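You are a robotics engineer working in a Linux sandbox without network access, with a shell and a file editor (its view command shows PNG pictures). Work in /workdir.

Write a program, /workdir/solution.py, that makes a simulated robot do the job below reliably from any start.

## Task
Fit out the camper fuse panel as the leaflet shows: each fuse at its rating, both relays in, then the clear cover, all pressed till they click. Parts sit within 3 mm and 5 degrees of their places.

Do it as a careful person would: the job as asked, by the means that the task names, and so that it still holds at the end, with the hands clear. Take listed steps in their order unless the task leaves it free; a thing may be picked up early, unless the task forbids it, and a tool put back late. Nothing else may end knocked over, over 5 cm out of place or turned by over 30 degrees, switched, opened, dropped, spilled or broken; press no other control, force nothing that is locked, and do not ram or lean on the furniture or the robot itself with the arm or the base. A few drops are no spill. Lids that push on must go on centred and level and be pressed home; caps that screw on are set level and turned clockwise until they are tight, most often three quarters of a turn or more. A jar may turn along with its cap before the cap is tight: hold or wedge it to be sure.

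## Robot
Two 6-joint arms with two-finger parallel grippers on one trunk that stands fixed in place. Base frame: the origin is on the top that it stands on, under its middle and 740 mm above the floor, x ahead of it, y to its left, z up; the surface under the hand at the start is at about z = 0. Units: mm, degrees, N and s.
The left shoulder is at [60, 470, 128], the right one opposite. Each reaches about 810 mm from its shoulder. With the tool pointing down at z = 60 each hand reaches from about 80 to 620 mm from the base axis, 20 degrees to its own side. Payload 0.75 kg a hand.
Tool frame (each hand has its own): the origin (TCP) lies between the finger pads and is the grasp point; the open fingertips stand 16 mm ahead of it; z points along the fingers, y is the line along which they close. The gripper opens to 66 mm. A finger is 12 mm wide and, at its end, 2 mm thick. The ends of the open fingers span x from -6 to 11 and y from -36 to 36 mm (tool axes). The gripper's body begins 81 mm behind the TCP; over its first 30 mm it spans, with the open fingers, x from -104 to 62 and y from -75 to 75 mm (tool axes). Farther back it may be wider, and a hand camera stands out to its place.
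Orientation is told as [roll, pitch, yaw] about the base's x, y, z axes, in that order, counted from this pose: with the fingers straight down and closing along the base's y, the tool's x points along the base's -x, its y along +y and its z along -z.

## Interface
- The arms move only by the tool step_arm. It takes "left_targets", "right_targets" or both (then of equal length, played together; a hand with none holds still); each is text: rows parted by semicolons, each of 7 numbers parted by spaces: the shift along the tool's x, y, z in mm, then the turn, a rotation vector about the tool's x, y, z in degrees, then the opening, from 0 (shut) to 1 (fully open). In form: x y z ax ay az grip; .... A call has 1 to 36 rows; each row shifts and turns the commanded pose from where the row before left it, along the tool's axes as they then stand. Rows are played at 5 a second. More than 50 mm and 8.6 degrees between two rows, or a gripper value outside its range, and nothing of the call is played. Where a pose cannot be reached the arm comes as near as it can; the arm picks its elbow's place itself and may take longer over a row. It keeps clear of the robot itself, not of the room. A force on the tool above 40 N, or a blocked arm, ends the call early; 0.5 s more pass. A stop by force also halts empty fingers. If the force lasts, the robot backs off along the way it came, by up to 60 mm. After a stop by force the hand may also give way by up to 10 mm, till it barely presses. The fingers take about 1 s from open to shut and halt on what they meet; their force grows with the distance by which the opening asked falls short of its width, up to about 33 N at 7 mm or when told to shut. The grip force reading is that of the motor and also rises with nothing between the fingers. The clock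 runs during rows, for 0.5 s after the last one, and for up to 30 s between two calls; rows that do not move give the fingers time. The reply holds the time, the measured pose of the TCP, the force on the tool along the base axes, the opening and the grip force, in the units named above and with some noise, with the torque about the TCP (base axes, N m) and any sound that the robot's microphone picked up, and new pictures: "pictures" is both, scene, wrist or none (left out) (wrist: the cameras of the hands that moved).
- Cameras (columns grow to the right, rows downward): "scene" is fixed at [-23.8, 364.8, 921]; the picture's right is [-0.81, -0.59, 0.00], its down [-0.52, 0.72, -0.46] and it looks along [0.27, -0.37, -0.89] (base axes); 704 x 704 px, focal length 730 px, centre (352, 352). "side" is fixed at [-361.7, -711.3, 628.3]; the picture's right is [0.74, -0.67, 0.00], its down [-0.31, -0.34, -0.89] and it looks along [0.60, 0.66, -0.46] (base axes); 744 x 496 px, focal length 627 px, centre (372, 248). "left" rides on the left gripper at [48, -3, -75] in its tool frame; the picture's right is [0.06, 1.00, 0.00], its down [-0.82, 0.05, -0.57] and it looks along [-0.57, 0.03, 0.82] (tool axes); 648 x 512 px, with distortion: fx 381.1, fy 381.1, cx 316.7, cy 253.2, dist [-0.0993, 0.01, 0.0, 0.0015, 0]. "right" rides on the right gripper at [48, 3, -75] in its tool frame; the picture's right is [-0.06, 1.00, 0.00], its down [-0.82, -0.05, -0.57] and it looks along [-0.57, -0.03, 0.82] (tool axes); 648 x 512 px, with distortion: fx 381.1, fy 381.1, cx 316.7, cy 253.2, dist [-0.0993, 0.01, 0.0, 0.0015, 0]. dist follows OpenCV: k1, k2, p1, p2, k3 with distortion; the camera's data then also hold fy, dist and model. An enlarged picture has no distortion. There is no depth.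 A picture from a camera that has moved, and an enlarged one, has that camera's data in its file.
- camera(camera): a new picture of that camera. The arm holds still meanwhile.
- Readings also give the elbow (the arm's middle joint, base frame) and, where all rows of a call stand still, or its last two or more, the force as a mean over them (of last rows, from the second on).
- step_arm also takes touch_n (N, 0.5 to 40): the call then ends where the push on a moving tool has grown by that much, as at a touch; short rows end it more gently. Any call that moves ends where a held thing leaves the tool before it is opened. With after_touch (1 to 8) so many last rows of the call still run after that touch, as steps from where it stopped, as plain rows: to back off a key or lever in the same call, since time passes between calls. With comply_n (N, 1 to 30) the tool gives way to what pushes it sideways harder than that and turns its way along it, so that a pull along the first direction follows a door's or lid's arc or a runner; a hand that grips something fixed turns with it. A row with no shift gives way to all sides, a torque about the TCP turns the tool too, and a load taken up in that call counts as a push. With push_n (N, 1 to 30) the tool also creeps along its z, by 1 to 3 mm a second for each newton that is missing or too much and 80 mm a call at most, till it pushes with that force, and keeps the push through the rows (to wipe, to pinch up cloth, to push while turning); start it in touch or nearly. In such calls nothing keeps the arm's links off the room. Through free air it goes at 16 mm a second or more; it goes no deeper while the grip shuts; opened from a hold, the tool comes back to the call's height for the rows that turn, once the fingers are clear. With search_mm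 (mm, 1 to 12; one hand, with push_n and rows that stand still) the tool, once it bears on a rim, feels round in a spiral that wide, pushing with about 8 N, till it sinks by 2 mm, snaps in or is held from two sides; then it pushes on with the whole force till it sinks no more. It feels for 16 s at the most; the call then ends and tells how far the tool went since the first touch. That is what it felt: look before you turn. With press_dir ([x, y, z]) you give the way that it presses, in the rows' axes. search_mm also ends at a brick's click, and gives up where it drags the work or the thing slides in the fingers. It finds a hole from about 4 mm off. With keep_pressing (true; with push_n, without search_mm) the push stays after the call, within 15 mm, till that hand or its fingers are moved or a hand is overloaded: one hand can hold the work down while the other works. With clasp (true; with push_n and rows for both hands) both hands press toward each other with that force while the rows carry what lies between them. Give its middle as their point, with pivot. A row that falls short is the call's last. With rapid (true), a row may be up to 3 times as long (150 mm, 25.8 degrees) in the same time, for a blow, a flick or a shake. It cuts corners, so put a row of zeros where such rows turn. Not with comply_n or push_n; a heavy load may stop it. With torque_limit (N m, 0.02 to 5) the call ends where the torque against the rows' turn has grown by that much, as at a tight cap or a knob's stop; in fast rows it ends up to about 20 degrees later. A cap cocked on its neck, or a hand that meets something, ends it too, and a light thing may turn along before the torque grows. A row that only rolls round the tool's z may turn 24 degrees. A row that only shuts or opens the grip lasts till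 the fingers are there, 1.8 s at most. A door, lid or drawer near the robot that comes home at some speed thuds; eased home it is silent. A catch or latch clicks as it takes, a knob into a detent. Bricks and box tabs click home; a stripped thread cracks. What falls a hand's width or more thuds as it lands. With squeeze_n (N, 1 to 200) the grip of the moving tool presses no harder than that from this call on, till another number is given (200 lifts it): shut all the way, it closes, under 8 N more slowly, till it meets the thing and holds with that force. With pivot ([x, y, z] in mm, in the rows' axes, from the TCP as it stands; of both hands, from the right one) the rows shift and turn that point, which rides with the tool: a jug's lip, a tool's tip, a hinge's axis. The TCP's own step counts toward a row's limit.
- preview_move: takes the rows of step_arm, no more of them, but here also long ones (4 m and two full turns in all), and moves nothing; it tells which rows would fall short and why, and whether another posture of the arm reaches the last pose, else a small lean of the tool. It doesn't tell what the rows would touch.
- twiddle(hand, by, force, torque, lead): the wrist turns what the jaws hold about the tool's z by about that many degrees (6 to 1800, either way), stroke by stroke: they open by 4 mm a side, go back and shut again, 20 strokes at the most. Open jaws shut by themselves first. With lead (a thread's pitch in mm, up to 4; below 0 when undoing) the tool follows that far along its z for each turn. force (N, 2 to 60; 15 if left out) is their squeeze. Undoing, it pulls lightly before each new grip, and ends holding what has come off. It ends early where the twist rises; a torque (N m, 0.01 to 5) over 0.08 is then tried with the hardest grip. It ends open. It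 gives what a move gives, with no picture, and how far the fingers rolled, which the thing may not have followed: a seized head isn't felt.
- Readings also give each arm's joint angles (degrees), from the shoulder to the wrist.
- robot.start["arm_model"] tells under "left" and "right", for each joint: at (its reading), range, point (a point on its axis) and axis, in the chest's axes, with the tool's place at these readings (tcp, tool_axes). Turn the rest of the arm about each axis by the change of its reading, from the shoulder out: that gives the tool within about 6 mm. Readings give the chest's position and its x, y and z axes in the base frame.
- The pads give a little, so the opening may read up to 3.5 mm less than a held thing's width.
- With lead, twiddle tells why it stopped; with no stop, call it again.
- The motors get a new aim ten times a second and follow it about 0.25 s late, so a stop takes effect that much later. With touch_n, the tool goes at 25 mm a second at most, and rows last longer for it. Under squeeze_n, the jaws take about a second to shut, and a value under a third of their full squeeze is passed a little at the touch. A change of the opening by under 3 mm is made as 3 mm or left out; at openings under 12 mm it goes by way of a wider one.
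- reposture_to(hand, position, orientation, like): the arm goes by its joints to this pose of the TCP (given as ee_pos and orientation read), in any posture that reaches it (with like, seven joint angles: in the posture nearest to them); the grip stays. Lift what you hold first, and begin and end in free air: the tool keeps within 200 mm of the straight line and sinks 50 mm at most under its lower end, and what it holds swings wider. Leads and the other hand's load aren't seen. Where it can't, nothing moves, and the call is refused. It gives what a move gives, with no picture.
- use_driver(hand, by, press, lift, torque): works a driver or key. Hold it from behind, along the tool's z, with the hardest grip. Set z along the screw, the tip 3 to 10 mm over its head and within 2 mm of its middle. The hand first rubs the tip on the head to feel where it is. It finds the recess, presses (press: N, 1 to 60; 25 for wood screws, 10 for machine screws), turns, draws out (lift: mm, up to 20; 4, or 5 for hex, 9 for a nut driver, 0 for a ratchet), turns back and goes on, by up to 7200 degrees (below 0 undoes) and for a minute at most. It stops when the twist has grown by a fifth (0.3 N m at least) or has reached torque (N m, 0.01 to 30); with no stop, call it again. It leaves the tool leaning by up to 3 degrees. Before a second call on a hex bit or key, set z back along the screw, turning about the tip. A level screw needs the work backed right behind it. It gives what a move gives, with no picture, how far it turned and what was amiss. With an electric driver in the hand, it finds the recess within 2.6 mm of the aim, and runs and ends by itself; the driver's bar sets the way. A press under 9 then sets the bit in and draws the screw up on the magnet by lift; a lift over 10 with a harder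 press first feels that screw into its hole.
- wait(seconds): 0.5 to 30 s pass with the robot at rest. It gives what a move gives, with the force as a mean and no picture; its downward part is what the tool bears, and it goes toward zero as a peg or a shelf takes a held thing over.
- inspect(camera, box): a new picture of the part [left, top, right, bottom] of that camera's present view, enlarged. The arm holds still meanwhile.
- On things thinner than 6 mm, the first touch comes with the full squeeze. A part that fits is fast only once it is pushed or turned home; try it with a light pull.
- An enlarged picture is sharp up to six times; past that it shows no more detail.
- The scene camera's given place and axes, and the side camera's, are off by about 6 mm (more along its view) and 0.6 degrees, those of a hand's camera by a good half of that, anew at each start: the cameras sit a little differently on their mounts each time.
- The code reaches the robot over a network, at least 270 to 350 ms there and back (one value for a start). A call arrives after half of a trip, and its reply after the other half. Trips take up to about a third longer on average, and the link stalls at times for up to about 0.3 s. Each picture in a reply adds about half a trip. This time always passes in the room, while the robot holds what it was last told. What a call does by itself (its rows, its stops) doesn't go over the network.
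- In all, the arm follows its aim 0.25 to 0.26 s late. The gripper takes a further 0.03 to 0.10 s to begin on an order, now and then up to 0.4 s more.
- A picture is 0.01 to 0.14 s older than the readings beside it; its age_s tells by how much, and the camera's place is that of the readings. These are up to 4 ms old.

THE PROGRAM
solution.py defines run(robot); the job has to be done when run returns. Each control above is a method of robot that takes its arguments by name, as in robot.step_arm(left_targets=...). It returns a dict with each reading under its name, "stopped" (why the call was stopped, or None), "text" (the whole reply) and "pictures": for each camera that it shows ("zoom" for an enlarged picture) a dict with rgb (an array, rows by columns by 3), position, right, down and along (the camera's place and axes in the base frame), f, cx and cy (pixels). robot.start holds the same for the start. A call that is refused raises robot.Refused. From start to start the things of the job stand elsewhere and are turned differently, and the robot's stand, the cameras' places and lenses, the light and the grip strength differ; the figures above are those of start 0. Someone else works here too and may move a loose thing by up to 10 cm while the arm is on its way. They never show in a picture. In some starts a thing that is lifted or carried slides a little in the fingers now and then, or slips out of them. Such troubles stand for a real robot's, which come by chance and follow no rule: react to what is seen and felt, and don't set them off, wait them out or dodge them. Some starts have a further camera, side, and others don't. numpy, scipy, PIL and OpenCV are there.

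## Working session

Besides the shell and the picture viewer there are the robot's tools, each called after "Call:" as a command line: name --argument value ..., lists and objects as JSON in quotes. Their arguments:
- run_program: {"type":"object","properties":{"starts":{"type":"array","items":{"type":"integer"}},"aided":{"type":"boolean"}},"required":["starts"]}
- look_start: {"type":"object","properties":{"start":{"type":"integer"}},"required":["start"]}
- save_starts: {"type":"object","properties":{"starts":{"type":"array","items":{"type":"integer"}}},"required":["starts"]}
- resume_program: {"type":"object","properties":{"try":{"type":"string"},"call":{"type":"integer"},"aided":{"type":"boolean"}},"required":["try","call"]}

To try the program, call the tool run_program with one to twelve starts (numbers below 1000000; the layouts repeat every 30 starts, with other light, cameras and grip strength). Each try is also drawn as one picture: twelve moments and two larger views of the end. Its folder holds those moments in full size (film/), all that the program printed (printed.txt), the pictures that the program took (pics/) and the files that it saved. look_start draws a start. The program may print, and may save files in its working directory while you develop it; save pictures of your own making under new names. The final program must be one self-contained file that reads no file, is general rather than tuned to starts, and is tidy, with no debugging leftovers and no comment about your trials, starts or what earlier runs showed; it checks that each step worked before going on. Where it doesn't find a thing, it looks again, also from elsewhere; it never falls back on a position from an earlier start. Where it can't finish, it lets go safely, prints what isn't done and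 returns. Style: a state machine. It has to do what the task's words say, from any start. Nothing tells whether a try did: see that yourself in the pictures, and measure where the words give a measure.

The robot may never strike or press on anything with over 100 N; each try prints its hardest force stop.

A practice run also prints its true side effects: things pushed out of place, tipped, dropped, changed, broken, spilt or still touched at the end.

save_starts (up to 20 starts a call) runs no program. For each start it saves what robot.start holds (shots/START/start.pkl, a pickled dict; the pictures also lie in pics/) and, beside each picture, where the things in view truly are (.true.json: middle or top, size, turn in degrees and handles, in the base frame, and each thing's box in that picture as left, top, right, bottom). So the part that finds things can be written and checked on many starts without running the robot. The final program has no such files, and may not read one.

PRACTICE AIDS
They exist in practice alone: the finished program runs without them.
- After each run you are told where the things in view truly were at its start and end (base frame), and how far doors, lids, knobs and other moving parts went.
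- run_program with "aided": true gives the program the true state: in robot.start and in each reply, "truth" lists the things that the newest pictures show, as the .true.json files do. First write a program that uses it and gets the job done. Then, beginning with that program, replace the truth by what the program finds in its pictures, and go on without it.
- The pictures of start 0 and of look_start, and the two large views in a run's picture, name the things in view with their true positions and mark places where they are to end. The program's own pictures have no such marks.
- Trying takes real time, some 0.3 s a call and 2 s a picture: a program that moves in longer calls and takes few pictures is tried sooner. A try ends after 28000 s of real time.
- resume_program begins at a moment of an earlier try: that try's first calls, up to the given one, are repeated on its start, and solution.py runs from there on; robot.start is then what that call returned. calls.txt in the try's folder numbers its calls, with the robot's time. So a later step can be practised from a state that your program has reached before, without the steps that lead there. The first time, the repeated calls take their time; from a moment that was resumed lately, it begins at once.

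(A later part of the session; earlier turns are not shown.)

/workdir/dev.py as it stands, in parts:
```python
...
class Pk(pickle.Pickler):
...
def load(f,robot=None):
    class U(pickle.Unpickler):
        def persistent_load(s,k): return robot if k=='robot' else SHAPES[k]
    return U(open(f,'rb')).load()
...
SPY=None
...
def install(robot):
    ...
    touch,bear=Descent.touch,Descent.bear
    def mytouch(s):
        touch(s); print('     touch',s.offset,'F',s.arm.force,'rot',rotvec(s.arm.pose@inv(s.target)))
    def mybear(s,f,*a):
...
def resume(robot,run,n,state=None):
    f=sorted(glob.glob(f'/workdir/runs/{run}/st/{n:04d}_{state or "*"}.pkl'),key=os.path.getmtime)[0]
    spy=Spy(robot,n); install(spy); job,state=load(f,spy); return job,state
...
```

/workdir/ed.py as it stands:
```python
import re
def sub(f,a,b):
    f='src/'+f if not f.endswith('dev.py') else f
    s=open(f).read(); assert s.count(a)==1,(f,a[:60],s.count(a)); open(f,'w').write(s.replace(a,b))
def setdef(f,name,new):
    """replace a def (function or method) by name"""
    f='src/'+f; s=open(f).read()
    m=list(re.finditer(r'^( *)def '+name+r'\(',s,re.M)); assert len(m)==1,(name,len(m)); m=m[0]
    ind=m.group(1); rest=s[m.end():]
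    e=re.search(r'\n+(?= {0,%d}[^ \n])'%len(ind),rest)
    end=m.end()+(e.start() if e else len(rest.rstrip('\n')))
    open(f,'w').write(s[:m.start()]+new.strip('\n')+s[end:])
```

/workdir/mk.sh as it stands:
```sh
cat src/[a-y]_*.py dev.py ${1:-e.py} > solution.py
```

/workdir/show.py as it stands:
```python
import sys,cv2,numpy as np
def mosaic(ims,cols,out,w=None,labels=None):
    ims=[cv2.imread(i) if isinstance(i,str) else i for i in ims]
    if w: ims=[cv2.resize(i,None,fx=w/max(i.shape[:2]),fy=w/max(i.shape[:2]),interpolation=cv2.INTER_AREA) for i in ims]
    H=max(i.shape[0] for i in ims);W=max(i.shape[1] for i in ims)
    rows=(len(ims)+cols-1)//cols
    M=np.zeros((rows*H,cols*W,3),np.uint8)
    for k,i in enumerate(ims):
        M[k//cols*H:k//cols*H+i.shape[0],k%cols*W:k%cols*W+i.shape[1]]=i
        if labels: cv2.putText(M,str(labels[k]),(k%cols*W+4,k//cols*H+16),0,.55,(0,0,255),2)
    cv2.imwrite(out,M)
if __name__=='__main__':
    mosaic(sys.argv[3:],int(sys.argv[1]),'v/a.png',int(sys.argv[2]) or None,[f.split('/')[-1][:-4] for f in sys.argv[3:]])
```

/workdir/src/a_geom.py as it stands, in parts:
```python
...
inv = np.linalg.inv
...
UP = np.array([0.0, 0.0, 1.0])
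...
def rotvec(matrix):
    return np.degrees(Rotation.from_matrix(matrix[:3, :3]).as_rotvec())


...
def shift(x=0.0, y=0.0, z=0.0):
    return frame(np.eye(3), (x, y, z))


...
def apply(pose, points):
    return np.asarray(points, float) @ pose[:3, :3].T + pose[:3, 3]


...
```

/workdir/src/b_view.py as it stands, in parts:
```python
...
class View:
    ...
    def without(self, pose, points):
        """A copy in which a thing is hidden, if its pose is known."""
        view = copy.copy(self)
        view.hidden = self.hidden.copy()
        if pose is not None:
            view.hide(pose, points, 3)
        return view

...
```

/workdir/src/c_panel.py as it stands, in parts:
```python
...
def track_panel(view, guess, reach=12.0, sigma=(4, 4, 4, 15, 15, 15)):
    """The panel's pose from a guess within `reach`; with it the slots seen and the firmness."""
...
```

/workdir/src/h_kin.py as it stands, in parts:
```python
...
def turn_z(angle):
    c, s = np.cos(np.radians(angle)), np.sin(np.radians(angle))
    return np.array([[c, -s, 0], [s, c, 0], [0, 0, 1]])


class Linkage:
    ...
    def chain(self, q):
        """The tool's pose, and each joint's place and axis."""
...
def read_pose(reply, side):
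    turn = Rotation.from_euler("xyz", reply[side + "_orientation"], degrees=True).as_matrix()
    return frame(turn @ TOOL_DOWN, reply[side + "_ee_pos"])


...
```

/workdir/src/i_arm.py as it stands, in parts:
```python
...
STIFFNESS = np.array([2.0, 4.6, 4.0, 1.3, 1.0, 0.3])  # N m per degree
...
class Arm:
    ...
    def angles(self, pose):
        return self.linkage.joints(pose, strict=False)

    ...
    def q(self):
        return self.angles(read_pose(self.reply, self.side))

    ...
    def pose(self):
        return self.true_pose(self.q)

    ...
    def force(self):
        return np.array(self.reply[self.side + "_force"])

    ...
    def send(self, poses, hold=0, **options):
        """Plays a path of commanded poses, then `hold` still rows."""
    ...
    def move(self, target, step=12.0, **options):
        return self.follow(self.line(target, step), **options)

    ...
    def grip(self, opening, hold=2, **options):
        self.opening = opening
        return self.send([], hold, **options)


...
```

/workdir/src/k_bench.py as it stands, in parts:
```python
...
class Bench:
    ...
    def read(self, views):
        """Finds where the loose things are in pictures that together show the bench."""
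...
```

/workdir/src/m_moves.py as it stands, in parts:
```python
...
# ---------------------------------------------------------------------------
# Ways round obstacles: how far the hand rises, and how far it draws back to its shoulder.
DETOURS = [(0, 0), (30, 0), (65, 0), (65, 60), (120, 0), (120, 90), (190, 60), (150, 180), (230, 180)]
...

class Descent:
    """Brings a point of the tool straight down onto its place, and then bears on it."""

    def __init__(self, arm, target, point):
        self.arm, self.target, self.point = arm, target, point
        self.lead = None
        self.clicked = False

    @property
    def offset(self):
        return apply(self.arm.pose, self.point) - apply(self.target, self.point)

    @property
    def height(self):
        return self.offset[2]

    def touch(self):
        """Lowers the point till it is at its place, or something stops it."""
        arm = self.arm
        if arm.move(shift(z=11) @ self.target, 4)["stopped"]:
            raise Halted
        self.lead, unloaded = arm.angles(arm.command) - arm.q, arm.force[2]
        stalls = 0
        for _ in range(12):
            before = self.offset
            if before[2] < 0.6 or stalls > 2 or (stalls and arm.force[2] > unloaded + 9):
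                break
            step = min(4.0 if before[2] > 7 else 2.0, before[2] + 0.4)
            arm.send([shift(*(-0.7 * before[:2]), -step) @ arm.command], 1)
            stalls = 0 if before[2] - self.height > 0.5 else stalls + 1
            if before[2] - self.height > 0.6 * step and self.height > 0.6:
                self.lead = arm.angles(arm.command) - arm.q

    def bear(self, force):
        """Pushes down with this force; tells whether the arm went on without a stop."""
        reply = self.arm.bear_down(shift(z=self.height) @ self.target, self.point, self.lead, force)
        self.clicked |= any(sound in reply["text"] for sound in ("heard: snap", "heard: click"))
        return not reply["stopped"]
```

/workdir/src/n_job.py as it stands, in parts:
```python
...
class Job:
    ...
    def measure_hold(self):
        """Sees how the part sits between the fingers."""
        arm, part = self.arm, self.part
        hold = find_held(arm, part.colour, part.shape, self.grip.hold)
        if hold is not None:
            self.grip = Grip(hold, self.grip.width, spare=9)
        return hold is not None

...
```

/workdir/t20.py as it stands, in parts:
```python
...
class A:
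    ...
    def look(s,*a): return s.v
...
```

```bash
cd /workdir; cut -c1-200 runs/010_start15/printed.txt | sed 's/ t [0-9.]* / /' | awk '{print}' | cut -c1-175
```

```text
[ 54.22  32.77  70.89   4.04  74.68 -33.17] [ 0.    0.52  1.06  0.03 -1.58 -0.11]
up d [-0.2   2.7  12.32] c-p [ 0.2  -2.7  12.68] lag [ 0.05 -1.1  -0.55  0.27  0.19 -0.18] [ 0.08 -1.17 -0.51  0.28  0.16 -0.09] F [-4.1  6.2 -4.3]
z15 d [ 1.5   0.6  11.22] c-p [-1.5  -0.6   3.78] lag [ 0.08 -0.73  0.55  0.25 -0.46 -0.21] [ 0.08 -0.78  0.57  0.3  -0.5  -0.21] F [ 5.3 -7.7  3.5]
z10 d [ 1.6  -0.2   9.32] c-p [-1.6   0.2   0.68] lag [ 0.03 -0.48  0.71  0.27 -0.52 -0.28] [ 0.08 -0.57  0.78  0.32 -0.52 -0.26] F [ 4.1 -5.7  2.7]
z7 d [ 1.7  -0.1   6.82] c-p [-1.7   0.1   0.18] lag [ 0.02 -0.41  0.69  0.35 -0.51 -0.33] [-0.02 -0.43  0.63  0.33 -0.51 -0.3 ] F [ 4.5 -5.5  3.4]
z5 d [ 1.7  -0.4   6.02] c-p [-1.7   0.4  -1.02] lag [ 0.01 -0.24  0.63  0.33 -0.4  -0.33] [-0.02 -0.34  0.76  0.33 -0.53 -0.32] F [ 3.3 -4.5  3.1]
z3 d [ 1.6  -0.2   4.52] c-p [-1.6   0.2  -1.52] lag [ 0.01 -0.16  0.59  0.34 -0.43 -0.44] [-0.02 -0.25  0.69  0.34 -0.55 -0.35] F [ 3.3 -4.2  4.4]
z1 d [ 1.9  -1.2   3.92] c-p [-1.9   1.2  -2.92] lag [-0.02 -0.14  0.82  0.32 -0.46 -0.47] [-0.02 -0.15  0.81  0.34 -0.47 -0.37] F [ 2.2 -3.5  4.2]
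z0 d [ 2.3  -1.    3.42] c-p [-2.3   1.   -3.42] lag [ 0.03 -0.13  0.9   0.32 -0.55 -0.43] [-0.02 -0.1   0.92  0.35 -0.53 -0.38] F [ 1.1 -3.2  3.7]
z-1 d [ 2.3  -1.1   3.02] c-p [-2.3   1.1  -4.02] lag [ 0.02 -0.12  1.01  0.32 -0.67 -0.34] [-0.02 -0.15  0.93  0.35 -0.69 -0.39] F [ 2.3 -2.7  4. ]
z-3 d [ 2.   -1.4   1.52] c-p [-2.    1.4  -4.52] lag [-0.04 -0.    0.89  0.35 -0.53 -0.51] [-0.02 -0.05  0.95  0.36 -0.61 -0.41] F [ 1.5 -2.4  5.4]
up d [-0.5   2.1  12.92] c-p [ 0.5  -2.1  12.08] lag [-0.01 -1.14 -0.36  0.28  0.05 -0.26] [-0.02 -1.17 -0.31  0.28  0.06 -0.19] F [-2.8  5.4 -5.3]
z15 d [ 1.1  -0.   11.02] c-p [-1.1   0.    3.98] lag [ 0.01 -0.8   0.62  0.25 -0.46 -0.29] [-0.02 -0.88  0.67  0.3  -0.5  -0.31] F [ 5.4 -6.5  2.7]
z10 d [ 1.4  -0.7   8.62] c-p [-1.4   0.7   1.38] lag [-0.04 -0.64  0.85  0.32 -0.58 -0.37] [-0.02 -0.67  0.78  0.32 -0.52 -0.36] F [ 4.7 -6.   2.4]
z7 d [ 1.   -0.5   5.72] c-p [-1.    0.5   1.28] lag [-0.07 -0.44  0.53  0.36 -0.31 -0.51] [-0.02 -0.53  0.63  0.33 -0.41 -0.4 ] F [ 3.9 -5.9  2.7]
z5 d [ 1.1  -0.7   5.42] c-p [-1.1   0.7  -0.42] lag [-0.06 -0.35  0.69  0.31 -0.48 -0.49] [-0.02 -0.44  0.76  0.33 -0.63 -0.42] F [ 2.1 -3.4  3.1]
z3 d [ 1.2  -0.6   3.32] c-p [-1.2   0.6  -0.32] lag [-0.04 -0.34  0.67  0.31 -0.46 -0.48] [-0.02 -0.35  0.69  0.34 -0.45 -0.45] F [ 4.  -4.7  3.8]
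z1 d [ 1.1  -0.6   2.92] c-p [-1.1   0.6  -1.92] lag [-0.05 -0.25  0.83  0.31 -0.71 -0.5 ] [-0.02 -0.25  0.81  0.34 -0.67 -0.47] F [ 1.1 -1.7  2.3]
z0 d [ 1.3  -1.1   2.12] c-p [-1.3   1.1  -2.12] lag [-0.08 -0.25  0.86  0.34 -0.61 -0.54] [-0.12 -0.2   0.82  0.35 -0.53 -0.48] F [ 4.  -4.7  3.2]
z-1 d [ 1.4  -1.2   1.12] c-p [-1.4   1.2  -2.12] lag [-0.08 -0.28  0.91  0.34 -0.63 -0.54] [-0.12 -0.15  0.73  0.35 -0.49 -0.49] F [ 2.5 -3.6  4.4]
z-3 d [ 1.2  -1.   -0.38] c-p [-1.2   1.   -2.62] lag [-0.09 -0.09  0.68  0.38 -0.45 -0.56] [-0.12 -0.15  0.65  0.36 -0.41 -0.51] F [ 2.4 -4.   4.1]
up d [ 0.3  -0.   14.62] c-p [-0.3   0.   10.38] lag [-0.08 -1.27  0.2   0.29 -0.01 -0.34] [-0.12 -1.27  0.19  0.28 -0.14 -0.29] F [-4.8  7.  -4.2]
z15 d [ 0.2  -0.8  10.82] c-p [-0.2   0.8   4.18] lag [-0.15 -0.9   0.75  0.31 -0.58 -0.47] [-0.12 -0.88  0.67  0.3  -0.5  -0.41] F [ 6.3 -7.6  2.4]
z10 d [ 0.4  -1.3   8.12] c-p [-0.4   1.3   1.88] lag [-0.17 -0.64  0.76  0.32 -0.47 -0.5 ] [-0.12 -0.67  0.78  0.32 -0.52 -0.46] F [ 4.6 -6.1  3. ]
z7 d [ 0.7  -1.6   6.92] c-p [-0.7   1.6   0.08] lag [-0.17 -0.55  0.94  0.36 -0.62 -0.53] [-0.12 -0.53  0.93  0.33 -0.61 -0.5 ] F [ 3.3 -4.   2.7]
z5 d [ 0.5  -1.2   4.72] c-p [-0.5   1.2   0.28] lag [-0.17 -0.46  0.75  0.36 -0.51 -0.51] [-0.12 -0.54  0.76  0.33 -0.53 -0.52] F [ 4.4 -5.6  4.1]
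z3 d [ 0.2  -0.8   2.32] c-p [-0.2   0.8   0.68] lag [-0.17 -0.36  0.51  0.36 -0.36 -0.61] [-0.22 -0.45  0.49  0.34 -0.35 -0.55] F [ 3.  -5.1  3.1]
z1 d [ 0.   -1.    0.52] c-p [-0.    1.    0.48] lag [-0.2  -0.36  0.55  0.36 -0.4  -0.65] [-0.22 -0.35  0.51  0.34 -0.37 -0.57] F [ 3.  -3.4  2.9]
z0 d [-0.1  -1.    0.22] c-p [ 0.1   1.   -0.22] lag [-0.21 -0.32  0.61  0.37 -0.5  -0.66] [-0.22 -0.3   0.52  0.35 -0.53 -0.58] F [ 1.8 -2.3  2.3]
z-1 d [ 0.2  -1.3  -0.18] c-p [-0.2   1.3  -0.82] lag [-0.19 -0.21  0.55  0.34 -0.33 -0.53] [-0.22 -0.25  0.53  0.35 -0.39 -0.49] F [ 3.8 -4.   2.2]
z-3 d [ 0.4  -1.5  -0.58] c-p [-0.4   1.5  -2.42] lag [-0.2  -0.09  0.64  0.38 -0.41 -0.56] [-0.22 -0.15  0.75  0.36 -0.51 -0.51] F [ 2.  -2.6  3.2]
rep 0 0 d [ 1.1  -0.8   0.42] c-p [-1.1   0.8  -0.42] lag [-0.1  -0.32  0.66  0.39 -0.42 -0.46] [-0.12 -0.3   0.62  0.35 -0.43 -0.38] F [ 2.6 -4.6  4.5]
rep 0 0 d [ 1.9  -0.5   1.62] c-p [-1.9   0.5  -1.62] lag [-0.   -0.31  0.87  0.39 -0.65 -0.38] [-0.02 -0.3   0.82  0.35 -0.63 -0.38] F [ 3.4 -4.2  4. ]
rep 0 0 d [ 1.6  -0.2   0.62] c-p [-1.6   0.2  -0.62] lag [ 0.02 -0.31  0.67  0.3  -0.51 -0.32] [-0.02 -0.3   0.72  0.35 -0.53 -0.38] F [ 3.4 -4.1  3.5]
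rep 0.5 0 d [1.8  0.2  0.12] c-p [-1.3  -0.2  -0.12] lag [-0.   -0.29  0.55  0.36 -0.48 -0.35] [ 0.04 -0.34  0.52  0.35 -0.49 -0.32] F [ 3.5 -5.4  3.7]
rep 1 0 d [ 4.   -0.2   2.82] c-p [-3.    0.2  -2.82] lag [ 0.1  -0.24  0.98  0.42 -0.7  -0.28] [ 0.09 -0.27  1.01  0.35 -0.74 -0.17] F [ 3.1 -3.7  4.4]
rep 1 0.5 d [3.3  0.3  1.52] c-p [-2.3   0.2  -1.52] lag [ 0.05 -0.32  0.86  0.39 -0.64 -0.32] [ 0.06 -0.36  0.86  0.35 -0.6  -0.2 ] F [ 3.9 -4.8  2.6]
rep 1 1 d [3.5  1.   0.62] c-p [-2.5   0.   -0.62] lag [ 0.1  -0.45  0.92  0.36 -0.7  -0.27] [ 0.02 -0.45  0.81  0.35 -0.66 -0.24] F [ 3.7 -5.3  2.7]
rep 0 0 d [ 3.3   1.   -0.18] c-p [-3.3  -1.    0.18] lag [ 0.24 -0.42  0.71  0.35 -0.53 -0.11] [ 0.18 -0.4   0.62  0.35 -0.53 -0.08] F [ 2.1 -2.8  2.8]
wait d [ 2.8   1.4  -0.58] c-p [-2.8  -1.4   0.58] lag [ 0.2  -0.37  0.54  0.41 -0.5  -0.16] [ 0.18 -0.4   0.52  0.35 -0.43 -0.08] F [ 2.8 -2.7  1.5]
```

```bash
cd /workdir; cat > e.py <<'E'
def run(robot):
    job,state=resume(robot,'017_start2',115,'insert'); arm=job.arm; R=arm.robot
    arm.send([arm.linkage.pose(arm.q+[0,-.6,0,.4,0,0])],2); p0=arm.pose; q0=arm.q
    def go(tag,rows):
        out=[]
        for r in rows:
            arm.reply=x=R.step_arm(left_targets=';'.join(' '.join(map(str,list(w)+[0])) for w in r)+';0 0 0 0 0 0 0'*2)
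            f=np.array(x['left_mean force'])@turn_z(-57); d=(arm.pose-p0)[:3,3]@turn_z(-57)
            out.append('%5.1f %4.1f|%4.1f %4.1f %4.1f'%(f[0],f[1],*d))
        print(f'{tag:6s}','   '.join(out))
    Z=[0]*6
    def v(i,a): z=[0]*6; z[i]=a; return z
    go('zero',[[Z]]*6)
    go('tiny',[[v(2,.001*s)] for s in(1,-1)*3])
    go('z.2',[[v(2,.2*s)] for s in(1,-1)*3])
    go('z1',[[v(2,1*s)] for s in(1,-1)*3])
    go('x.5',[[v(0,.5*s)] for s in(1,-1)*3])
    go('y.5',[[v(1,.5*s)] for s in(1,-1)*3])
    go('r.02',[[v(4,.02*s)] for s in(1,-1)*3])
    go('r.1',[[v(4,.1*s)] for s in(1,-1)*3])
    go('z+-',[[v(2,.5),v(2,-.5)]]*6)
    go('z+-x8',[[v(2,.5),v(2,-.5)]*8]*6)
    go('ramp',[[v(0,.2)]]*6); go('ramp',[[v(0,.2)]]*6);go('ramp-',[[v(0,-.2)]]*6); go('ramp-',[[v(0,-.2)]]*6)
E
sh mk.sh
```

```text
(no output)
```

Call:
resume_program --try "017_start2" --call 115 --aided true

```text
start 2: the program ran to its end; ended at 358 s after 85 calls; force stops 0; side effects: maxi fuse red is still touched; picture: runs/021_start2/film.png
truly, at the start (base frame, mm): blue blade fuse middle [242.0, 257.0, 24.0], turned -109.0 degrees; yellow blade fuse middle [229.0, 219.0, 24.0], turned -109.0 degrees; orange blade fuse middle [203.0, 143.0, 24.0], turned -109.0 degrees; green blade fuse middle [189.0, 106.0, 24.0], turned -109.0 degrees; red blade fuse middle [176.0, 68.0, 24.0], turned -109.0 degrees; cube relay middle [98.0, -79.0, 14.0], turned 173.0 degrees; cube relay middle [178.0, -279.0, 14.0], turned 57.0 degrees; clear fuse cover middle [364.0, -304.0, 20.0], turned 11.0 degrees; relay holder middle [225.0, -125.0, 10.0], turned -90.0 degrees; purple blade fuse middle [216.0, 181.0, 24.0], turned -109.0 degrees; fuse holder middle [209.0, 162.0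, 10.0], turned -109.0 degrees; leaflet middle [589.0, -21.0, 133.0], turned -87.0 degrees; padlock middle [640.0, 470.0, 8.0], turned -50.0 degrees
truly, at the end (base frame, mm): blue blade fuse middle [242.0, 256.0, 24.0], turned -110.0 degrees; yellow blade fuse middle [229.0, 219.0, 24.0], turned -110.0 degrees; orange blade fuse middle [202.0, 143.0, 24.0], turned -110.0 degrees; green blade fuse middle [350.0, 53.0, 34.0], turned -90.0 degrees; red blade fuse middle [348.0, 20.0, 71.0], turned -90.0 degrees; cube relay middle [98.0, -79.0, 14.0], turned 173.0 degrees; cube relay middle [178.0, -279.0, 14.0], turned 57.0 degrees; clear fuse cover middle [364.0, -304.0, 20.0], turned 11.0 degrees; relay holder middle [225.0, -125.0, 10.0], turned -90.0 degrees; fuse holder middle [209.0, 162.0, 10.0], turned -110.0 degrees; purple blade fuse middle [215.0, 181.0, 24.0], turned -110.0 degrees; leaflet middle [589.0, -21.0, 133.0], turned -87.0 degrees; safety goggles middle [620.0, -550.0, 37.0], turned -76.0 degrees
zero    12.5  0.6|-0.1 -0.2 -0.1    11.2  0.2|-0.2 -0.2 -0.2     9.9  0.3|-0.4 -0.4 -0.3     8.6  0.5|-0.2 -0.2 -0.1     7.7  0.4|-0.3 -0.3 -0.1     6.9  0.4|-0.4 -0.4 -0.1
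tiny     6.2  0.6|-0.4 -0.4  0.0     5.9  0.1|-0.5 -0.5  0.0     5.1  0.1|-0.5 -0.6  0.1     4.6  0.1|-0.4 -0.7  0.1     4.1  0.1|-0.7 -0.7  0.0     4.1  0.2|-0.7 -0.7  0.1
z.2      3.8 -0.0|-0.8 -0.8  0.1    -0.7  0.3|-0.6 -0.8  0.3     0.8 -0.2|-0.6 -0.8  0.5     1.2  0.1|-0.4 -0.8  0.8     2.5 -0.1|-0.4 -0.8  0.9     2.5 -0.3|-0.3 -0.7  0.9
z1       2.1  0.0|-0.3 -0.7  0.9   -10.4 -0.1|-0.2 -0.6  1.2   -10.0 -0.5| 0.0 -0.5  1.5   -12.3 -0.5| 0.5 -0.6  2.1    -3.0 -0.3| 0.7 -0.5  2.3    -1.1 -0.1| 0.7 -0.3  2.4
x.5      5.7 -0.1| 0.6 -0.3  2.3    -3.6  0.2| 0.6 -0.3  2.3    -4.1 -0.2| 0.7 -0.2  2.5    -2.7 -0.0| 0.8 -0.2  2.6    -5.2  0.2| 0.4 -0.0  2.6     2.4  0.3| 0.4 -0.0  2.6
y.5      3.7  0.4| 0.3 -0.1  2.5     1.5  0.1| 0.3 -0.1  2.4     4.5 -0.1| 0.2 -0.1  2.4    -2.3 -0.2| 0.2 -0.1  2.4    -2.1 -0.4| 0.3 -0.1  2.5     3.7  0.3| 0.3 -0.1  2.4
r.02     7.7  0.1| 0.2 -0.1  2.3     5.9 -0.1| 0.1 -0.1  2.1    -2.3 -0.0| 0.1 -0.1  2.1    -3.8 -0.6| 0.2  0.0  2.3    -8.9 -0.5| 0.3  0.0  2.5    -8.1  0.1| 0.5 -0.1  2.7
r.1     -7.0  0.2| 0.5 -0.1  2.9    -6.0 -0.5| 0.7 -0.1  3.1     2.2 -0.1| 0.7 -0.1  3.1    -8.8 -0.5| 0.7 -0.0  3.1    -9.8 -0.3| 1.0 -0.0  3.4    -8.6  0.0| 1.2  0.1  3.6
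z+-      3.5  0.3| 1.2  0.1  3.6     2.6  0.1| 1.1 -0.0  3.5     2.1  0.4| 1.0 -0.1  3.4     1.6  0.3| 1.0 -0.2  3.3     4.0 -0.1| 1.0 -0.2  3.2    -6.7  0.3| 1.0 -0.2  3.2
z+-x8  -10.3 -0.2| 1.0 -0.2  3.3    -1.8 -0.1| 0.2 -0.0  1.7     6.7 -0.0| 0.6  0.1  2.2    -7.5  0.0| 0.4  0.1  2.1    -5.4 -0.2| 0.5  0.0  2.6     4.7 -0.0| 0.6  0.1  2.7
ramp    -4.4  0.2| 0.6  0.2  2.7    -8.0  0.0| 0.8  0.2  2.9    -1.0 -0.2| 0.8  0.2  3.1    10.0 -0.2| 0.3  0.3  2.2    11.9 -0.4| 0.1  0.3  1.9    10.5 -0.6|-0.1  0.4  1.7
ramp    11.6  0.2|-0.1  0.8  1.1    10.5  0.2|-0.2  0.9  0.9     3.5 -0.1|-0.2  0.9  0.8    -0.7 -0.3|-0.3  1.0  0.9     8.4  0.0|-0.3  1.0  0.9     8.8  0.4|-0.4  1.0  0.8
ramp-    8.0  0.5|-0.5  1.1  0.7     6.8 -0.0|-0.8  0.9  0.6    -2.0 -0.2|-0.8  0.9  0.6    -5.6 -0.1|-0.7  1.0  0.9    -5.5  0.3|-0.5  0.8  1.1    -9.7  0.3|-0.5  0.6  1.8
ramp-   -4.6 -0.0|-0.4  0.5  2.1    -2.6  0.2|-0.3  0.5  2.2    -2.1 -0.1|-0.2  0.4  2.3    -1.6 -0.2|-0.1  0.3  2.5   -13.5  0.3| 0.6  0.5  3.4   -12.3 -0.0| 0.8  0.4  3.7
```

```bash
cd /workdir; cat > t21.py <<'E'
from lib import *
for f in sorted(glob.glob('runs/017_start2/st/0*_*.pkl'))[:75]:
    if not any(k in f for k in('insert','press','carry','pick','read')): continue
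    j,s=load(f); a=j.arms[0]; c=a.angles(a.command)-a.q
    print(f[-16:-4].rjust(12),'lead',c,'c-p',(a.command-read_pose(a.reply,'left'))[:3,3],'q',a.q.round())
E
python3 t21.py
```

```text
st/0039_read lead [-0.22  0.44 -0.26  0.19  0.02 -0.01] c-p [ 1.69 -0.19 -2.51] q [ 54.  31.  53.   3.  97. -34.]
st/0041_pick lead [ 0.17 -1.2   0.24  0.46 -0.14  0.39] c-p [-2.82 -0.27  6.97] q [68.  9. 98.  2. 74. 10.]
st/0045_pick lead [-0.12 -1.25 -0.88  0.57  0.57 -0.65] c-p [ 0.11 -3.44 12.77] q [ 70.  10. 103.   3.  69. -48.]
t/0055_carry lead [ 0.08 -1.05 -0.69  0.54  0.22 -0.09] c-p [-0.8  -4.48 10.43] q [ 70.  11. 105.   3.  65. -39.]
/0058_insert lead [-0.17  0.55 -0.54  0.38  0.32  0.16] c-p [ 0.69 -0.64 -2.  ] q [ 54.  34.  66.   3.  81. -35.]
t/0074_press lead [-0.19 -1.74 -0.44  0.3  -0.05 -0.22] c-p [ 2.16 -1.89 17.69] q [ 54.  33.  67.   3.  82. -35.]
t/0090_press lead [-0.32 -1.79 -0.27  0.37  0.17 -0.23] c-p [ 1.96 -0.11 17.33] q [ 55.  33.  66.   3.  82. -34.]
st/0104_pick lead [ 0.27 -1.45  0.47  0.42 -0.5   0.43] c-p [-3.38 -0.37  8.2 ] q [ 72.  14.  91.   3.  76. -16.]
t/0112_carry lead [-0.   -1.45 -0.7   0.78  0.39 -0.08] c-p [-1.4  -4.08 14.03] q [ 73.  16.  97.   2.  67. -34.]
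/0115_insert lead [-0.18  0.7  -0.69  0.33  0.24  0.2 ] c-p [ 1.26 -0.95 -2.96] q [ 57.  40.  56.   2.  85. -32.]
t/0207_press lead [ 0.18 -2.11 -0.21  0.31  0.19  0.12] c-p [-1.77 -2.21 20.82] q [ 56.  40.  55.   2.  87. -33.]
st/0223_pick lead [ 0.02 -0.84  0.22  0.35 -0.01  0.48] c-p [-1.7   0.21  3.36] q [ 54.  -8. 118.   3.  69.  -4.]
t/0232_carry lead [-0.03 -0.74 -0.64  0.37  0.38 -0.1 ] c-p [ 1.31 -3.17  7.09] q [ 49.  -6. 128.  13.  55. -65.]
/0235_insert lead [ 0.02  0.12  1.09  0.29 -0.57  0.15] c-p [-2.33  1.45 -6.85] q [ 56.  41.  55.   8.  78. -34.]
t/0296_press lead [-0.13 -1.79 -0.96  0.03  0.57  0.35] c-p [ 2.35 -1.43 22.53] q [ 56.  38.  58.   8.  77. -34.]
st/0310_pick lead [-0.19 -0.57  0.12  0.13  0.08  0.16] c-p [-0.21  1.02  2.25] q [ 47. -12. 122.   3.  69.  19.]
t/0320_carry lead [ 0.07 -0.46 -0.78 -0.01  0.42  0.1 ] c-p [ 2.5  -2.74  5.76] q [ 40. -10. 132.  14.  55. 106.]
/0324_insert lead [ 0.02  0.52  0.4   0.43 -0.58 -0.26] c-p [-1.33 -0.88 -7.  ] q [ 57.  44.  51.   8.  79. 148.]
t/0373_press lead [-0.31 -2.18 -0.12  0.27 -0.43  0.17] c-p [ 3.55 -1.32 22.78] q [ 57.  43.  51.   8.  80. 147.]
st/0388_pick lead [-0.15 -0.48 -0.2   0.24 -0.07 -0.59] c-p [ 0.62 -1.05  3.98] q [ 64.   1. 107.   3.  72.  97.]
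t/0397_carry lead [-0.18 -1.33 -0.75  0.97  0.18 -0.75] c-p [-0.74 -4.82 10.71] q [ 73.  17. 100. -10.  81. -32.]
/0401_insert lead [-0.23  0.25  1.05  0.79 -0.93 -0.23] c-p [-0.35  0.88 -7.65] q [ 57.  43.  53.  14.  69. 145.]
t/0447_press lead [-0.19 -1.62 -0.52  0.21  0.68  0.21] c-p [ 1.29  0.06 19.31] q [ 56.  39.  59.  14.  66. 144.]
t/0465_press lead [ 0.01 -1.37 -1.76  0.1   0.64  0.34] c-p [ 2.03 -4.21 24.77] q [ 57.  42.  54.  14.  69. 145.]
st/0479_pick lead [-0.12 -1.64 -0.6   0.06  0.1   0.35] c-p [ 1.82 -0.92 20.39] q [ 57.  41.  50.  11.  77. 147.]
st/0511_read lead [ 0.25  0.47 -0.42  0.41  0.29  0.4 ] c-p [-1.42 -2.18 -0.18] q [ 54.   3.  72.  21. 117.  62.]
st/0513_pick lead [ 0.46 -0.21  0.45 -0.2  -0.78 -0.03] c-p [-2.99 -3.    0.06] q [61. 44. 44.  2. 79.  3.]
t/0524_carry lead [ 1.29 -1.21  0.2  -0.79  0.53  1.23] c-p [-5.79 -2.72  3.76] q [ -2. -22. 102.   4. 101.  -1.]
/0528_insert lead [ 1.29 -1.21  0.2  -0.79  0.53  1.23] c-p [-5.79 -2.72  3.76] q [ -2. -22. 102.   4. 101.  -1.]
t/0570_press lead [ 1.29 -1.21  0.2  -0.79  0.53  1.23] c-p [-5.79 -2.72  3.76] q [ -2. -22. 102.   4. 101.  -1.]
t/0588_press lead [ 1.29 -1.21  0.2  -0.79  0.53  1.23] c-p [-5.79 -2.72  3.76] q [ -2. -22. 102.   4. 101.  -1.]
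st/0607_pick lead [ 1.29 -1.21  0.2  -0.79  0.53  1.23] c-p [-5.79 -2.72  3.76] q [ -2. -22. 102.   4. 101.  -1.]
st/0617_pick lead [ 1.29 -1.21  0.2  -0.79  0.53  1.23] c-p [-5.79 -2.72  3.76] q [ -2. -22. 102.   4. 101.  -1.]
st/0642_read lead [ 0.13  0.69 -0.43  0.48  0.39  0.64] c-p [-0.68 -2.32 -1.24] q [ 55.   2.  72.  20. 117.  62.]
st/0644_pick lead [ 0.37  0.6  -0.71  0.41  0.25  0.05] c-p [-4.3  -2.59 -1.46] q [82. 30. 69.  2. 82. 54.]
```

```bash
cd /workdir; python3 - <<'E'
from ed import *
s=open('src/m_moves.py').read()
s=s[:s.index('class Descent')]+'''class Descent:
    """Brings a point of the tool straight down onto its place, and then bears on it.

    The joints stick and slip, so the command is only ever shifted by what is still missing.
    """

    def __init__(self, arm, target, point):
        self.arm, self.target, self.point = arm, target, point
        self.force = 0.0
        self.clicked = False

    @property
    def offset(self):
        return apply(self.arm.pose, self.point) - apply(self.target, self.point)

    @property
    def height(self):
        return self.offset[2]

    def nudge(self, way, force=0.0, hold=1):
        """Shifts the command to move the point this way, and to push down this much harder."""
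        arm = self.arm
        tool, places, axes = arm.linkage.chain(arm.q)
        levers = np.cross(axes, apply(tool, self.point) - places)
        motion = np.vstack([np.radians(levers.T), 0.5 * axes.T, np.diag(RELUCTANCE)])
        wanted = np.r_[way, 0.15 * rotvec(self.target @ inv(arm.pose)), np.zeros(6)]
        turns = np.linalg.lstsq(motion, wanted, rcond=None)[0] - force * levers[:, 2] / 1000 / STIFFNESS
        reply = arm.send([arm.linkage.pose(arm.angles(arm.command) + turns)], hold)
        self.clicked |= any(sound in reply["text"] for sound in ("heard: snap", "heard: click"))
        return not reply["stopped"]

    def touch(self, lowest=0.6):
        """Lowers the point till it is at this height over its place, or something stops it."""
        arm = self.arm
        for height in (22, 12) if self.height < 22 else (12,):
            if arm.move(shift(z=height) @ self.target, 5)["stopped"]:
                raise Halted
        unloaded, unspent = arm.force[2], 0.0
        for _ in range(16):
            before = self.offset
            if before[2] < lowest or unspent > 7 or (unspent > 2 and arm.force[2] > max(unloaded, 2) + 8):
                break
            step = 2.5 if before[2] > 6 else 1.5
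            if not self.nudge(np.r_[-0.7 * before[:2], -step]):
                raise Halted
            sunk = before[2] - self.height
            unspent = max(0.0, unspent + step - 2 * sunk)

    def bear(self, force):
        """Pushes down with this force; tells whether the arm went on without a stop."""
        before = self.height
        more, self.force = force - self.force, force
        if not self.nudge(np.r_[-0.5 * self.offset[:2], -self.sunk], more, 2):
            return False
        self.sunk = max(0.0, before - self.height)
        return True
'''
s=s.replace("        self.force = 0.0\n","        self.force = self.sunk = 0.0\n")
s=s.replace("# Ways round obstacles","RELUCTANCE = [0.1, 2.0, 0.1, 0.5, 0.1, 0.1]  # to use a joint for fine moves\n# Ways round obstacles")
open('src/m_moves.py','w').write(s)
s=open('dev.py').read()
s=s.replace("def mytouch(s):\n        touch(s);","def mytouch(s,*a):\n        n=SPY.n; touch(s,*a);").replace("print('     touch',s.offset","print('     touch',SPY.n-n,s.offset")
open('dev.py','w').write(s)
E
cat > e.py <<'E'
def run(robot):
    job,state=resume(robot,'017_start2',115,'insert'); arm=job.arm; part=job.part; shape=part.shape
    view = arm.look().without(arm.pose @ job.grip.hold, shape.all_points)
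    seat=track_panel(view, job.bench.panel, 5, (1, 1, 1, 3, 3, 3))[0]@part.seat
    seat = max((seat @ twin for twin in shape.twins), key=lambda pose: np.trace((inv(pose) @ arm.pose @ job.grip.hold)[:3, :3]))
    def tip(): return apply(arm.pose@job.grip.hold,(0,0,-12.7))-seat[:3,3]
    for aim in ((0,0),(0,1),(2,1),(-2,1),(0,-1),(0,3),(2,3),(-2,-1),(-2,3),(2,-1)):
        T=job.grip.tool(shift(*aim,12.7)@seat); print('AIM',aim)
        D=Descent(arm,T,apply(job.grip.hold,(0,0,-12.7))); D.touch(2); t=arm.reply['t']
        d=arm.command[:3,:3].T@-UP
        r=arm.send([],3,push_n=10,search_mm=3,press_dir=[float(x) for x in d]); print('  tip',tip(),r['left_mean force'],'dt %.1f'%(r['t']-t),'rot',rotvec(arm.pose@inv(T))); 
        job.measure_hold(); print('  tip',tip())
        arm.move(shift(z=22)@T,4)
E
sh mk.sh
```

```text
(no output)
```

Call:
resume_program --try "017_start2" --call 115 --aided true

```text
start 2: the program ran to its end; ended at 509 s after 102 calls; force stops 1, the hardest at 43 N; side effects: maxi fuse red is still touched; picture: runs/022_start2/film.png
truly, at the start (base frame, mm): blue blade fuse middle [242.0, 257.0, 24.0], turned -109.0 degrees; yellow blade fuse middle [229.0, 219.0, 24.0], turned -109.0 degrees; orange blade fuse middle [203.0, 143.0, 24.0], turned -109.0 degrees; green blade fuse middle [189.0, 106.0, 24.0], turned -109.0 degrees; red blade fuse middle [176.0, 68.0, 24.0], turned -109.0 degrees; cube relay middle [98.0, -79.0, 14.0], turned 173.0 degrees; cube relay middle [178.0, -279.0, 14.0], turned 57.0 degrees; clear fuse cover middle [364.0, -304.0, 20.0], turned 11.0 degrees; relay holder middle [225.0, -125.0, 10.0], turned -90.0 degrees; purple blade fuse middle [216.0, 181.0, 24.0], turned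 -109.0 degrees; fuse holder middle [209.0, 162.0, 10.0], turned -109.0 degrees; leaflet middle [589.0, -21.0, 133.0], turned -87.0 degrees; padlock middle [640.0, 470.0, 8.0], turned -50.0 degrees
truly, at the end (base frame, mm): blue blade fuse middle [242.0, 256.0, 24.0], turned -110.0 degrees; yellow blade fuse middle [229.0, 219.0, 24.0], turned -110.0 degrees; orange blade fuse middle [202.0, 143.0, 24.0], turned -110.0 degrees; green blade fuse middle [350.0, 53.0, 35.0], turned -90.0 degrees; red blade fuse middle [355.0, 29.0, 62.0], turned -90.0 degrees; cube relay middle [98.0, -79.0, 14.0], turned 173.0 degrees; cube relay middle [178.0, -279.0, 14.0], turned 57.0 degrees; clear fuse cover middle [364.0, -304.0, 20.0], turned 11.0 degrees; fuse holder middle [209.0, 162.0, 10.0], turned -110.0 degrees; purple blade fuse middle [215.0, 181.0, 24.0], turned -110.0 degrees; relay holder middle [225.0, -125.0, 10.0], turned -90.0 degrees; leaflet middle [589.0, -21.0, 133.0], turned -87.0 degrees; safety goggles middle [620.0, -550.0, 37.0], turned -76.0 degrees
] rot [-2.06 -1.43  0.07]
   !! 161 ['the left tool went since the first touch: [-0.5, -1.5, -2.9]']
  tip [ 0.31 -0.37 -8.12] [1.17, 1.13, 10.91] dt 18.4 rot [-3.61 -3.08 -0.11]
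     find_held v162 q=0.90 w=28.2 [ 4.69 -0.54  0.45  0.12  1.07  0.86]
  tip [ 0.53  1.78 -7.33]
AIM (0, -1)
     touch 3 [-6.62 -2.12  8.56] F [-1.  -0.2 -3.5] rot [-0.77  0.32 -0.16]
   !! 167 ['the left tool went since the first touch: [0.8, -2.5, -1.8]']
  tip [ -1.27 -11.43  -0.78] [1.01, -1.48, 10.63] dt 18.6 rot [-4.45 -2.1   0.4 ]
     find_held v168 q=0.93 w=28.2 [ 6.83  1.89  0.35 -0.21  1.51  1.71]
  tip [-1.95 -8.28  0.77]
AIM (0, 3)
     touch 2 [-1.84  5.77 -5.24] F [-1.6  0.6 -5.6] rot [ 0.53  0.32 -0.38]
   !! 172 ['the left tool went since the first touch: [4.9, -2.8, -0.8]']
  tip [  7.59  -0.23 -14.14] [-1.74, 2.25, 10.15] dt 19.4 rot [-1.66 -0.62 -2.93]
     find_held v173 q=0.84 w=28.2 [52.83 -2.3   1.95  0.29  2.2   6.98]
  tip [ 8.76 12.38 -2.46]
   !! 174 ['stopped in row 3 (left hand): the force on the tool passed its limit at 43 N (the readings are from after the stop); the commanded pose is now the measured one']
AIM (2, 3)
     touch 18 [ 0.62 -1.82 11.42] F [ 1.7 -0.3  1.3] rot [ 1.47 -0.83  0.93]
   !! 193 ['the left tool went since the first touch: [0.5, -2.9, -6.5]', 'stopped in row 3 (left hand): it sank and bears again, or is held from two sides; the commanded pose is now the measured one']
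  tip [ 3.75 -3.5  -6.38] [-1.53, 0.8, 10.03] dt 11.0 rot [ 0.5  -0.16  0.41]
     find_held v194 q=0.00 w=28.2 None
  tip [ 3.75 -3.5  -6.38]
AIM (-2, -1)
     touch 10 [-0.35  0.52 -0.36] F [0.5 0.1 1.9] rot [ 1.97 -0.38  0.85]
   !! 206 ['the left tool went since the first touch: [0.4, -4.0, -3.5]']
  tip [ -1.85  -5.99 -10.88] [-0.83, 0.75, 11.03] dt 18.0 rot [ 0.87 -0.1   1.18]
     find_held v207 q=0.00 w=27.8 None
  tip [ -1.85  -5.99 -10.88]
AIM (-2, 3)
     touch 2 [  0.48  -1.59 -10.94] F [ 1.3 -2.1  3.9] rot [0.1  0.62 0.38]
   !! 211 ['the left tool went since the first touch: [-1.5, 0.6, -0.3]']
  tip [ -2.17   0.7  -11.06] [0.79, 0.18, 11.15] dt 17.4 rot [-1.8   0.51  0.92]
     find_held v212 q=0.00 w=27.8 None
  tip [ -2.17   0.7  -11.06]
AIM (2, -1)
     touch 1 [ -3.85   5.31 -10.94] F [ 1.  -3.4  6.9] rot [1.32 1.95 0.77]
   !! 215 ['the left tool went since the first touch: [0.3, 3.0, -0.4]']
  tip [ -2.16   7.36 -11.37] [0.29, -0.97, 11.48] dt 17.4 rot [ 1.38  2.37 -4.36]
     find_held v216 q=0.00 w=27.8 None
  tip [ -2.16   7.36 -11.37]
```

```bash
cd /workdir; sed 's/the left tool went since the first touch//; s/; the commanded pose is now the measured one//; s/stopped in row 3 (left hand)://' runs/022_start2/printed.txt | cut -c1-170
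```

```text
     panel here v116 (14, array([ 0.04, -0.12,  0.01,  0.07, -0.31,  0.02]))
AIM (0, 0)
     touch 9 [ 0.39 -0.18  1.06] F [  9.6 -11.9  12.3] rot [-0.38  0.    0.16]
   !! 126 [': [-0.3, 2.3, -7.5]', ' it sank and bears again, or is held from two sides']
  tip [ 0.52  1.9  -6.46] [1.32, -0.9, 10.6] dt 7.2 rot [-1.19 -0.88  0.11]
     find_held v127 q=0.92 w=28.2 [-0.69  0.38 -0.14 -0.11 -0.07  0.93]
  tip [ 0.31  1.7  -5.52]
AIM (0, 1)
     touch 6 [-0.45  0.77  0.09] F [ 2.4 -4.8  5. ] rot [-0.07  0.09 -0.26]
   !! 135 [': [-0.1, -0.6, -5.6]']
  tip [ 0.03  0.86 -8.34] [-1.06, 1.15, 11.47] dt 17.6 rot [-0.37 -0.59 -0.57]
     find_held v136 q=0.93 w=28.2 [ 1.71 -0.94  0.58  0.16  0.42  0.94]
  tip [ 0.41  1.66 -7.38]
AIM (2, 1)
     touch 3 [ 0.22 -1.71  1.49] F [ 10.1 -16.3   1.8] rot [-0.72 -0.25 -0.06]
   !! 141 [': [-3.1, 4.1, -6.7]', ' it sank and bears again, or is held from two sides']
  tip [ 0.68  1.3  -5.2 ] [4.09, -5.9, 10.0] dt 9.9 rot [-3.66 -2.3  -0.08]
     find_held v142 q=0.93 w=28.2 [ 0.7   0.69  0.19 -0.13  0.09  0.28]
  tip [ 0.39  1.56 -4.95]
AIM (-2, 1)
     touch 17 [0.56 0.47 1.42] F [  7.4 -10.3   2.3] rot [-2.06 -1.43  0.07]
   !! 161 [': [-0.5, -1.5, -2.9]']
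  tip [ 0.31 -0.37 -8.12] [1.17, 1.13, 10.91] dt 18.4 rot [-3.61 -3.08 -0.11]
     find_held v162 q=0.90 w=28.2 [ 4.69 -0.54  0.45  0.12  1.07  0.86]
  tip [ 0.53  1.78 -7.33]
AIM (0, -1)
     touch 3 [-6.62 -2.12  8.56] F [-1.  -0.2 -3.5] rot [-0.77  0.32 -0.16]
   !! 167 [': [0.8, -2.5, -1.8]']
  tip [ -1.27 -11.43  -0.78] [1.01, -1.48, 10.63] dt 18.6 rot [-4.45 -2.1   0.4 ]
     find_held v168 q=0.93 w=28.2 [ 6.83  1.89  0.35 -0.21  1.51  1.71]
  tip [-1.95 -8.28  0.77]
AIM (0, 3)
     touch 2 [-1.84  5.77 -5.24] F [-1.6  0.6 -5.6] rot [ 0.53  0.32 -0.38]
   !! 172 [': [4.9, -2.8, -0.8]']
  tip [  7.59  -0.23 -14.14] [-1.74, 2.25, 10.15] dt 19.4 rot [-1.66 -0.62 -2.93]
     find_held v173 q=0.84 w=28.2 [52.83 -2.3   1.95  0.29  2.2   6.98]
  tip [ 8.76 12.38 -2.46]
   !! 174 [' the force on the tool passed its limit at 43 N (the readings are from after the stop)']
AIM (2, 3)
     touch 18 [ 0.62 -1.82 11.42] F [ 1.7 -0.3  1.3] rot [ 1.47 -0.83  0.93]
   !! 193 [': [0.5, -2.9, -6.5]', ' it sank and bears again, or is held from two sides']
  tip [ 3.75 -3.5  -6.38] [-1.53, 0.8, 10.03] dt 11.0 rot [ 0.5  -0.16  0.41]
     find_held v194 q=0.00 w=28.2 None
  tip [ 3.75 -3.5  -6.38]
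AIM (-2, -1)
     touch 10 [-0.35  0.52 -0.36] F [0.5 0.1 1.9] rot [ 1.97 -0.38  0.85]
   !! 206 [': [0.4, -4.0, -3.5]']
  tip [ -1.85  -5.99 -10.88] [-0.83, 0.75, 11.03] dt 18.0 rot [ 0.87 -0.1   1.18]
     find_held v207 q=0.00 w=27.8 None
  tip [ -1.85  -5.99 -10.88]
AIM (-2, 3)
     touch 2 [  0.48  -1.59 -10.94] F [ 1.3 -2.1  3.9] rot [0.1  0.62 0.38]
   !! 211 [': [-1.5, 0.6, -0.3]']
  tip [ -2.17   0.7  -11.06] [0.79, 0.18, 11.15] dt 17.4 rot [-1.8   0.51  0.92]
     find_held v212 q=0.00 w=27.8 None
  tip [ -2.17   0.7  -11.06]
AIM (2, -1)
     touch 1 [ -3.85   5.31 -10.94] F [ 1.  -3.4  6.9] rot [1.32 1.95 0.77]
   !! 215 [': [0.3, 3.0, -0.4]']
  tip [ -2.16   7.36 -11.37] [0.29, -0.97, 11.48] dt 17.4 rot [ 1.38  2.37 -4.36]
     find_held v216 q=0.00 w=27.8 None
  tip [ -2.16   7.36 -11.37]
```

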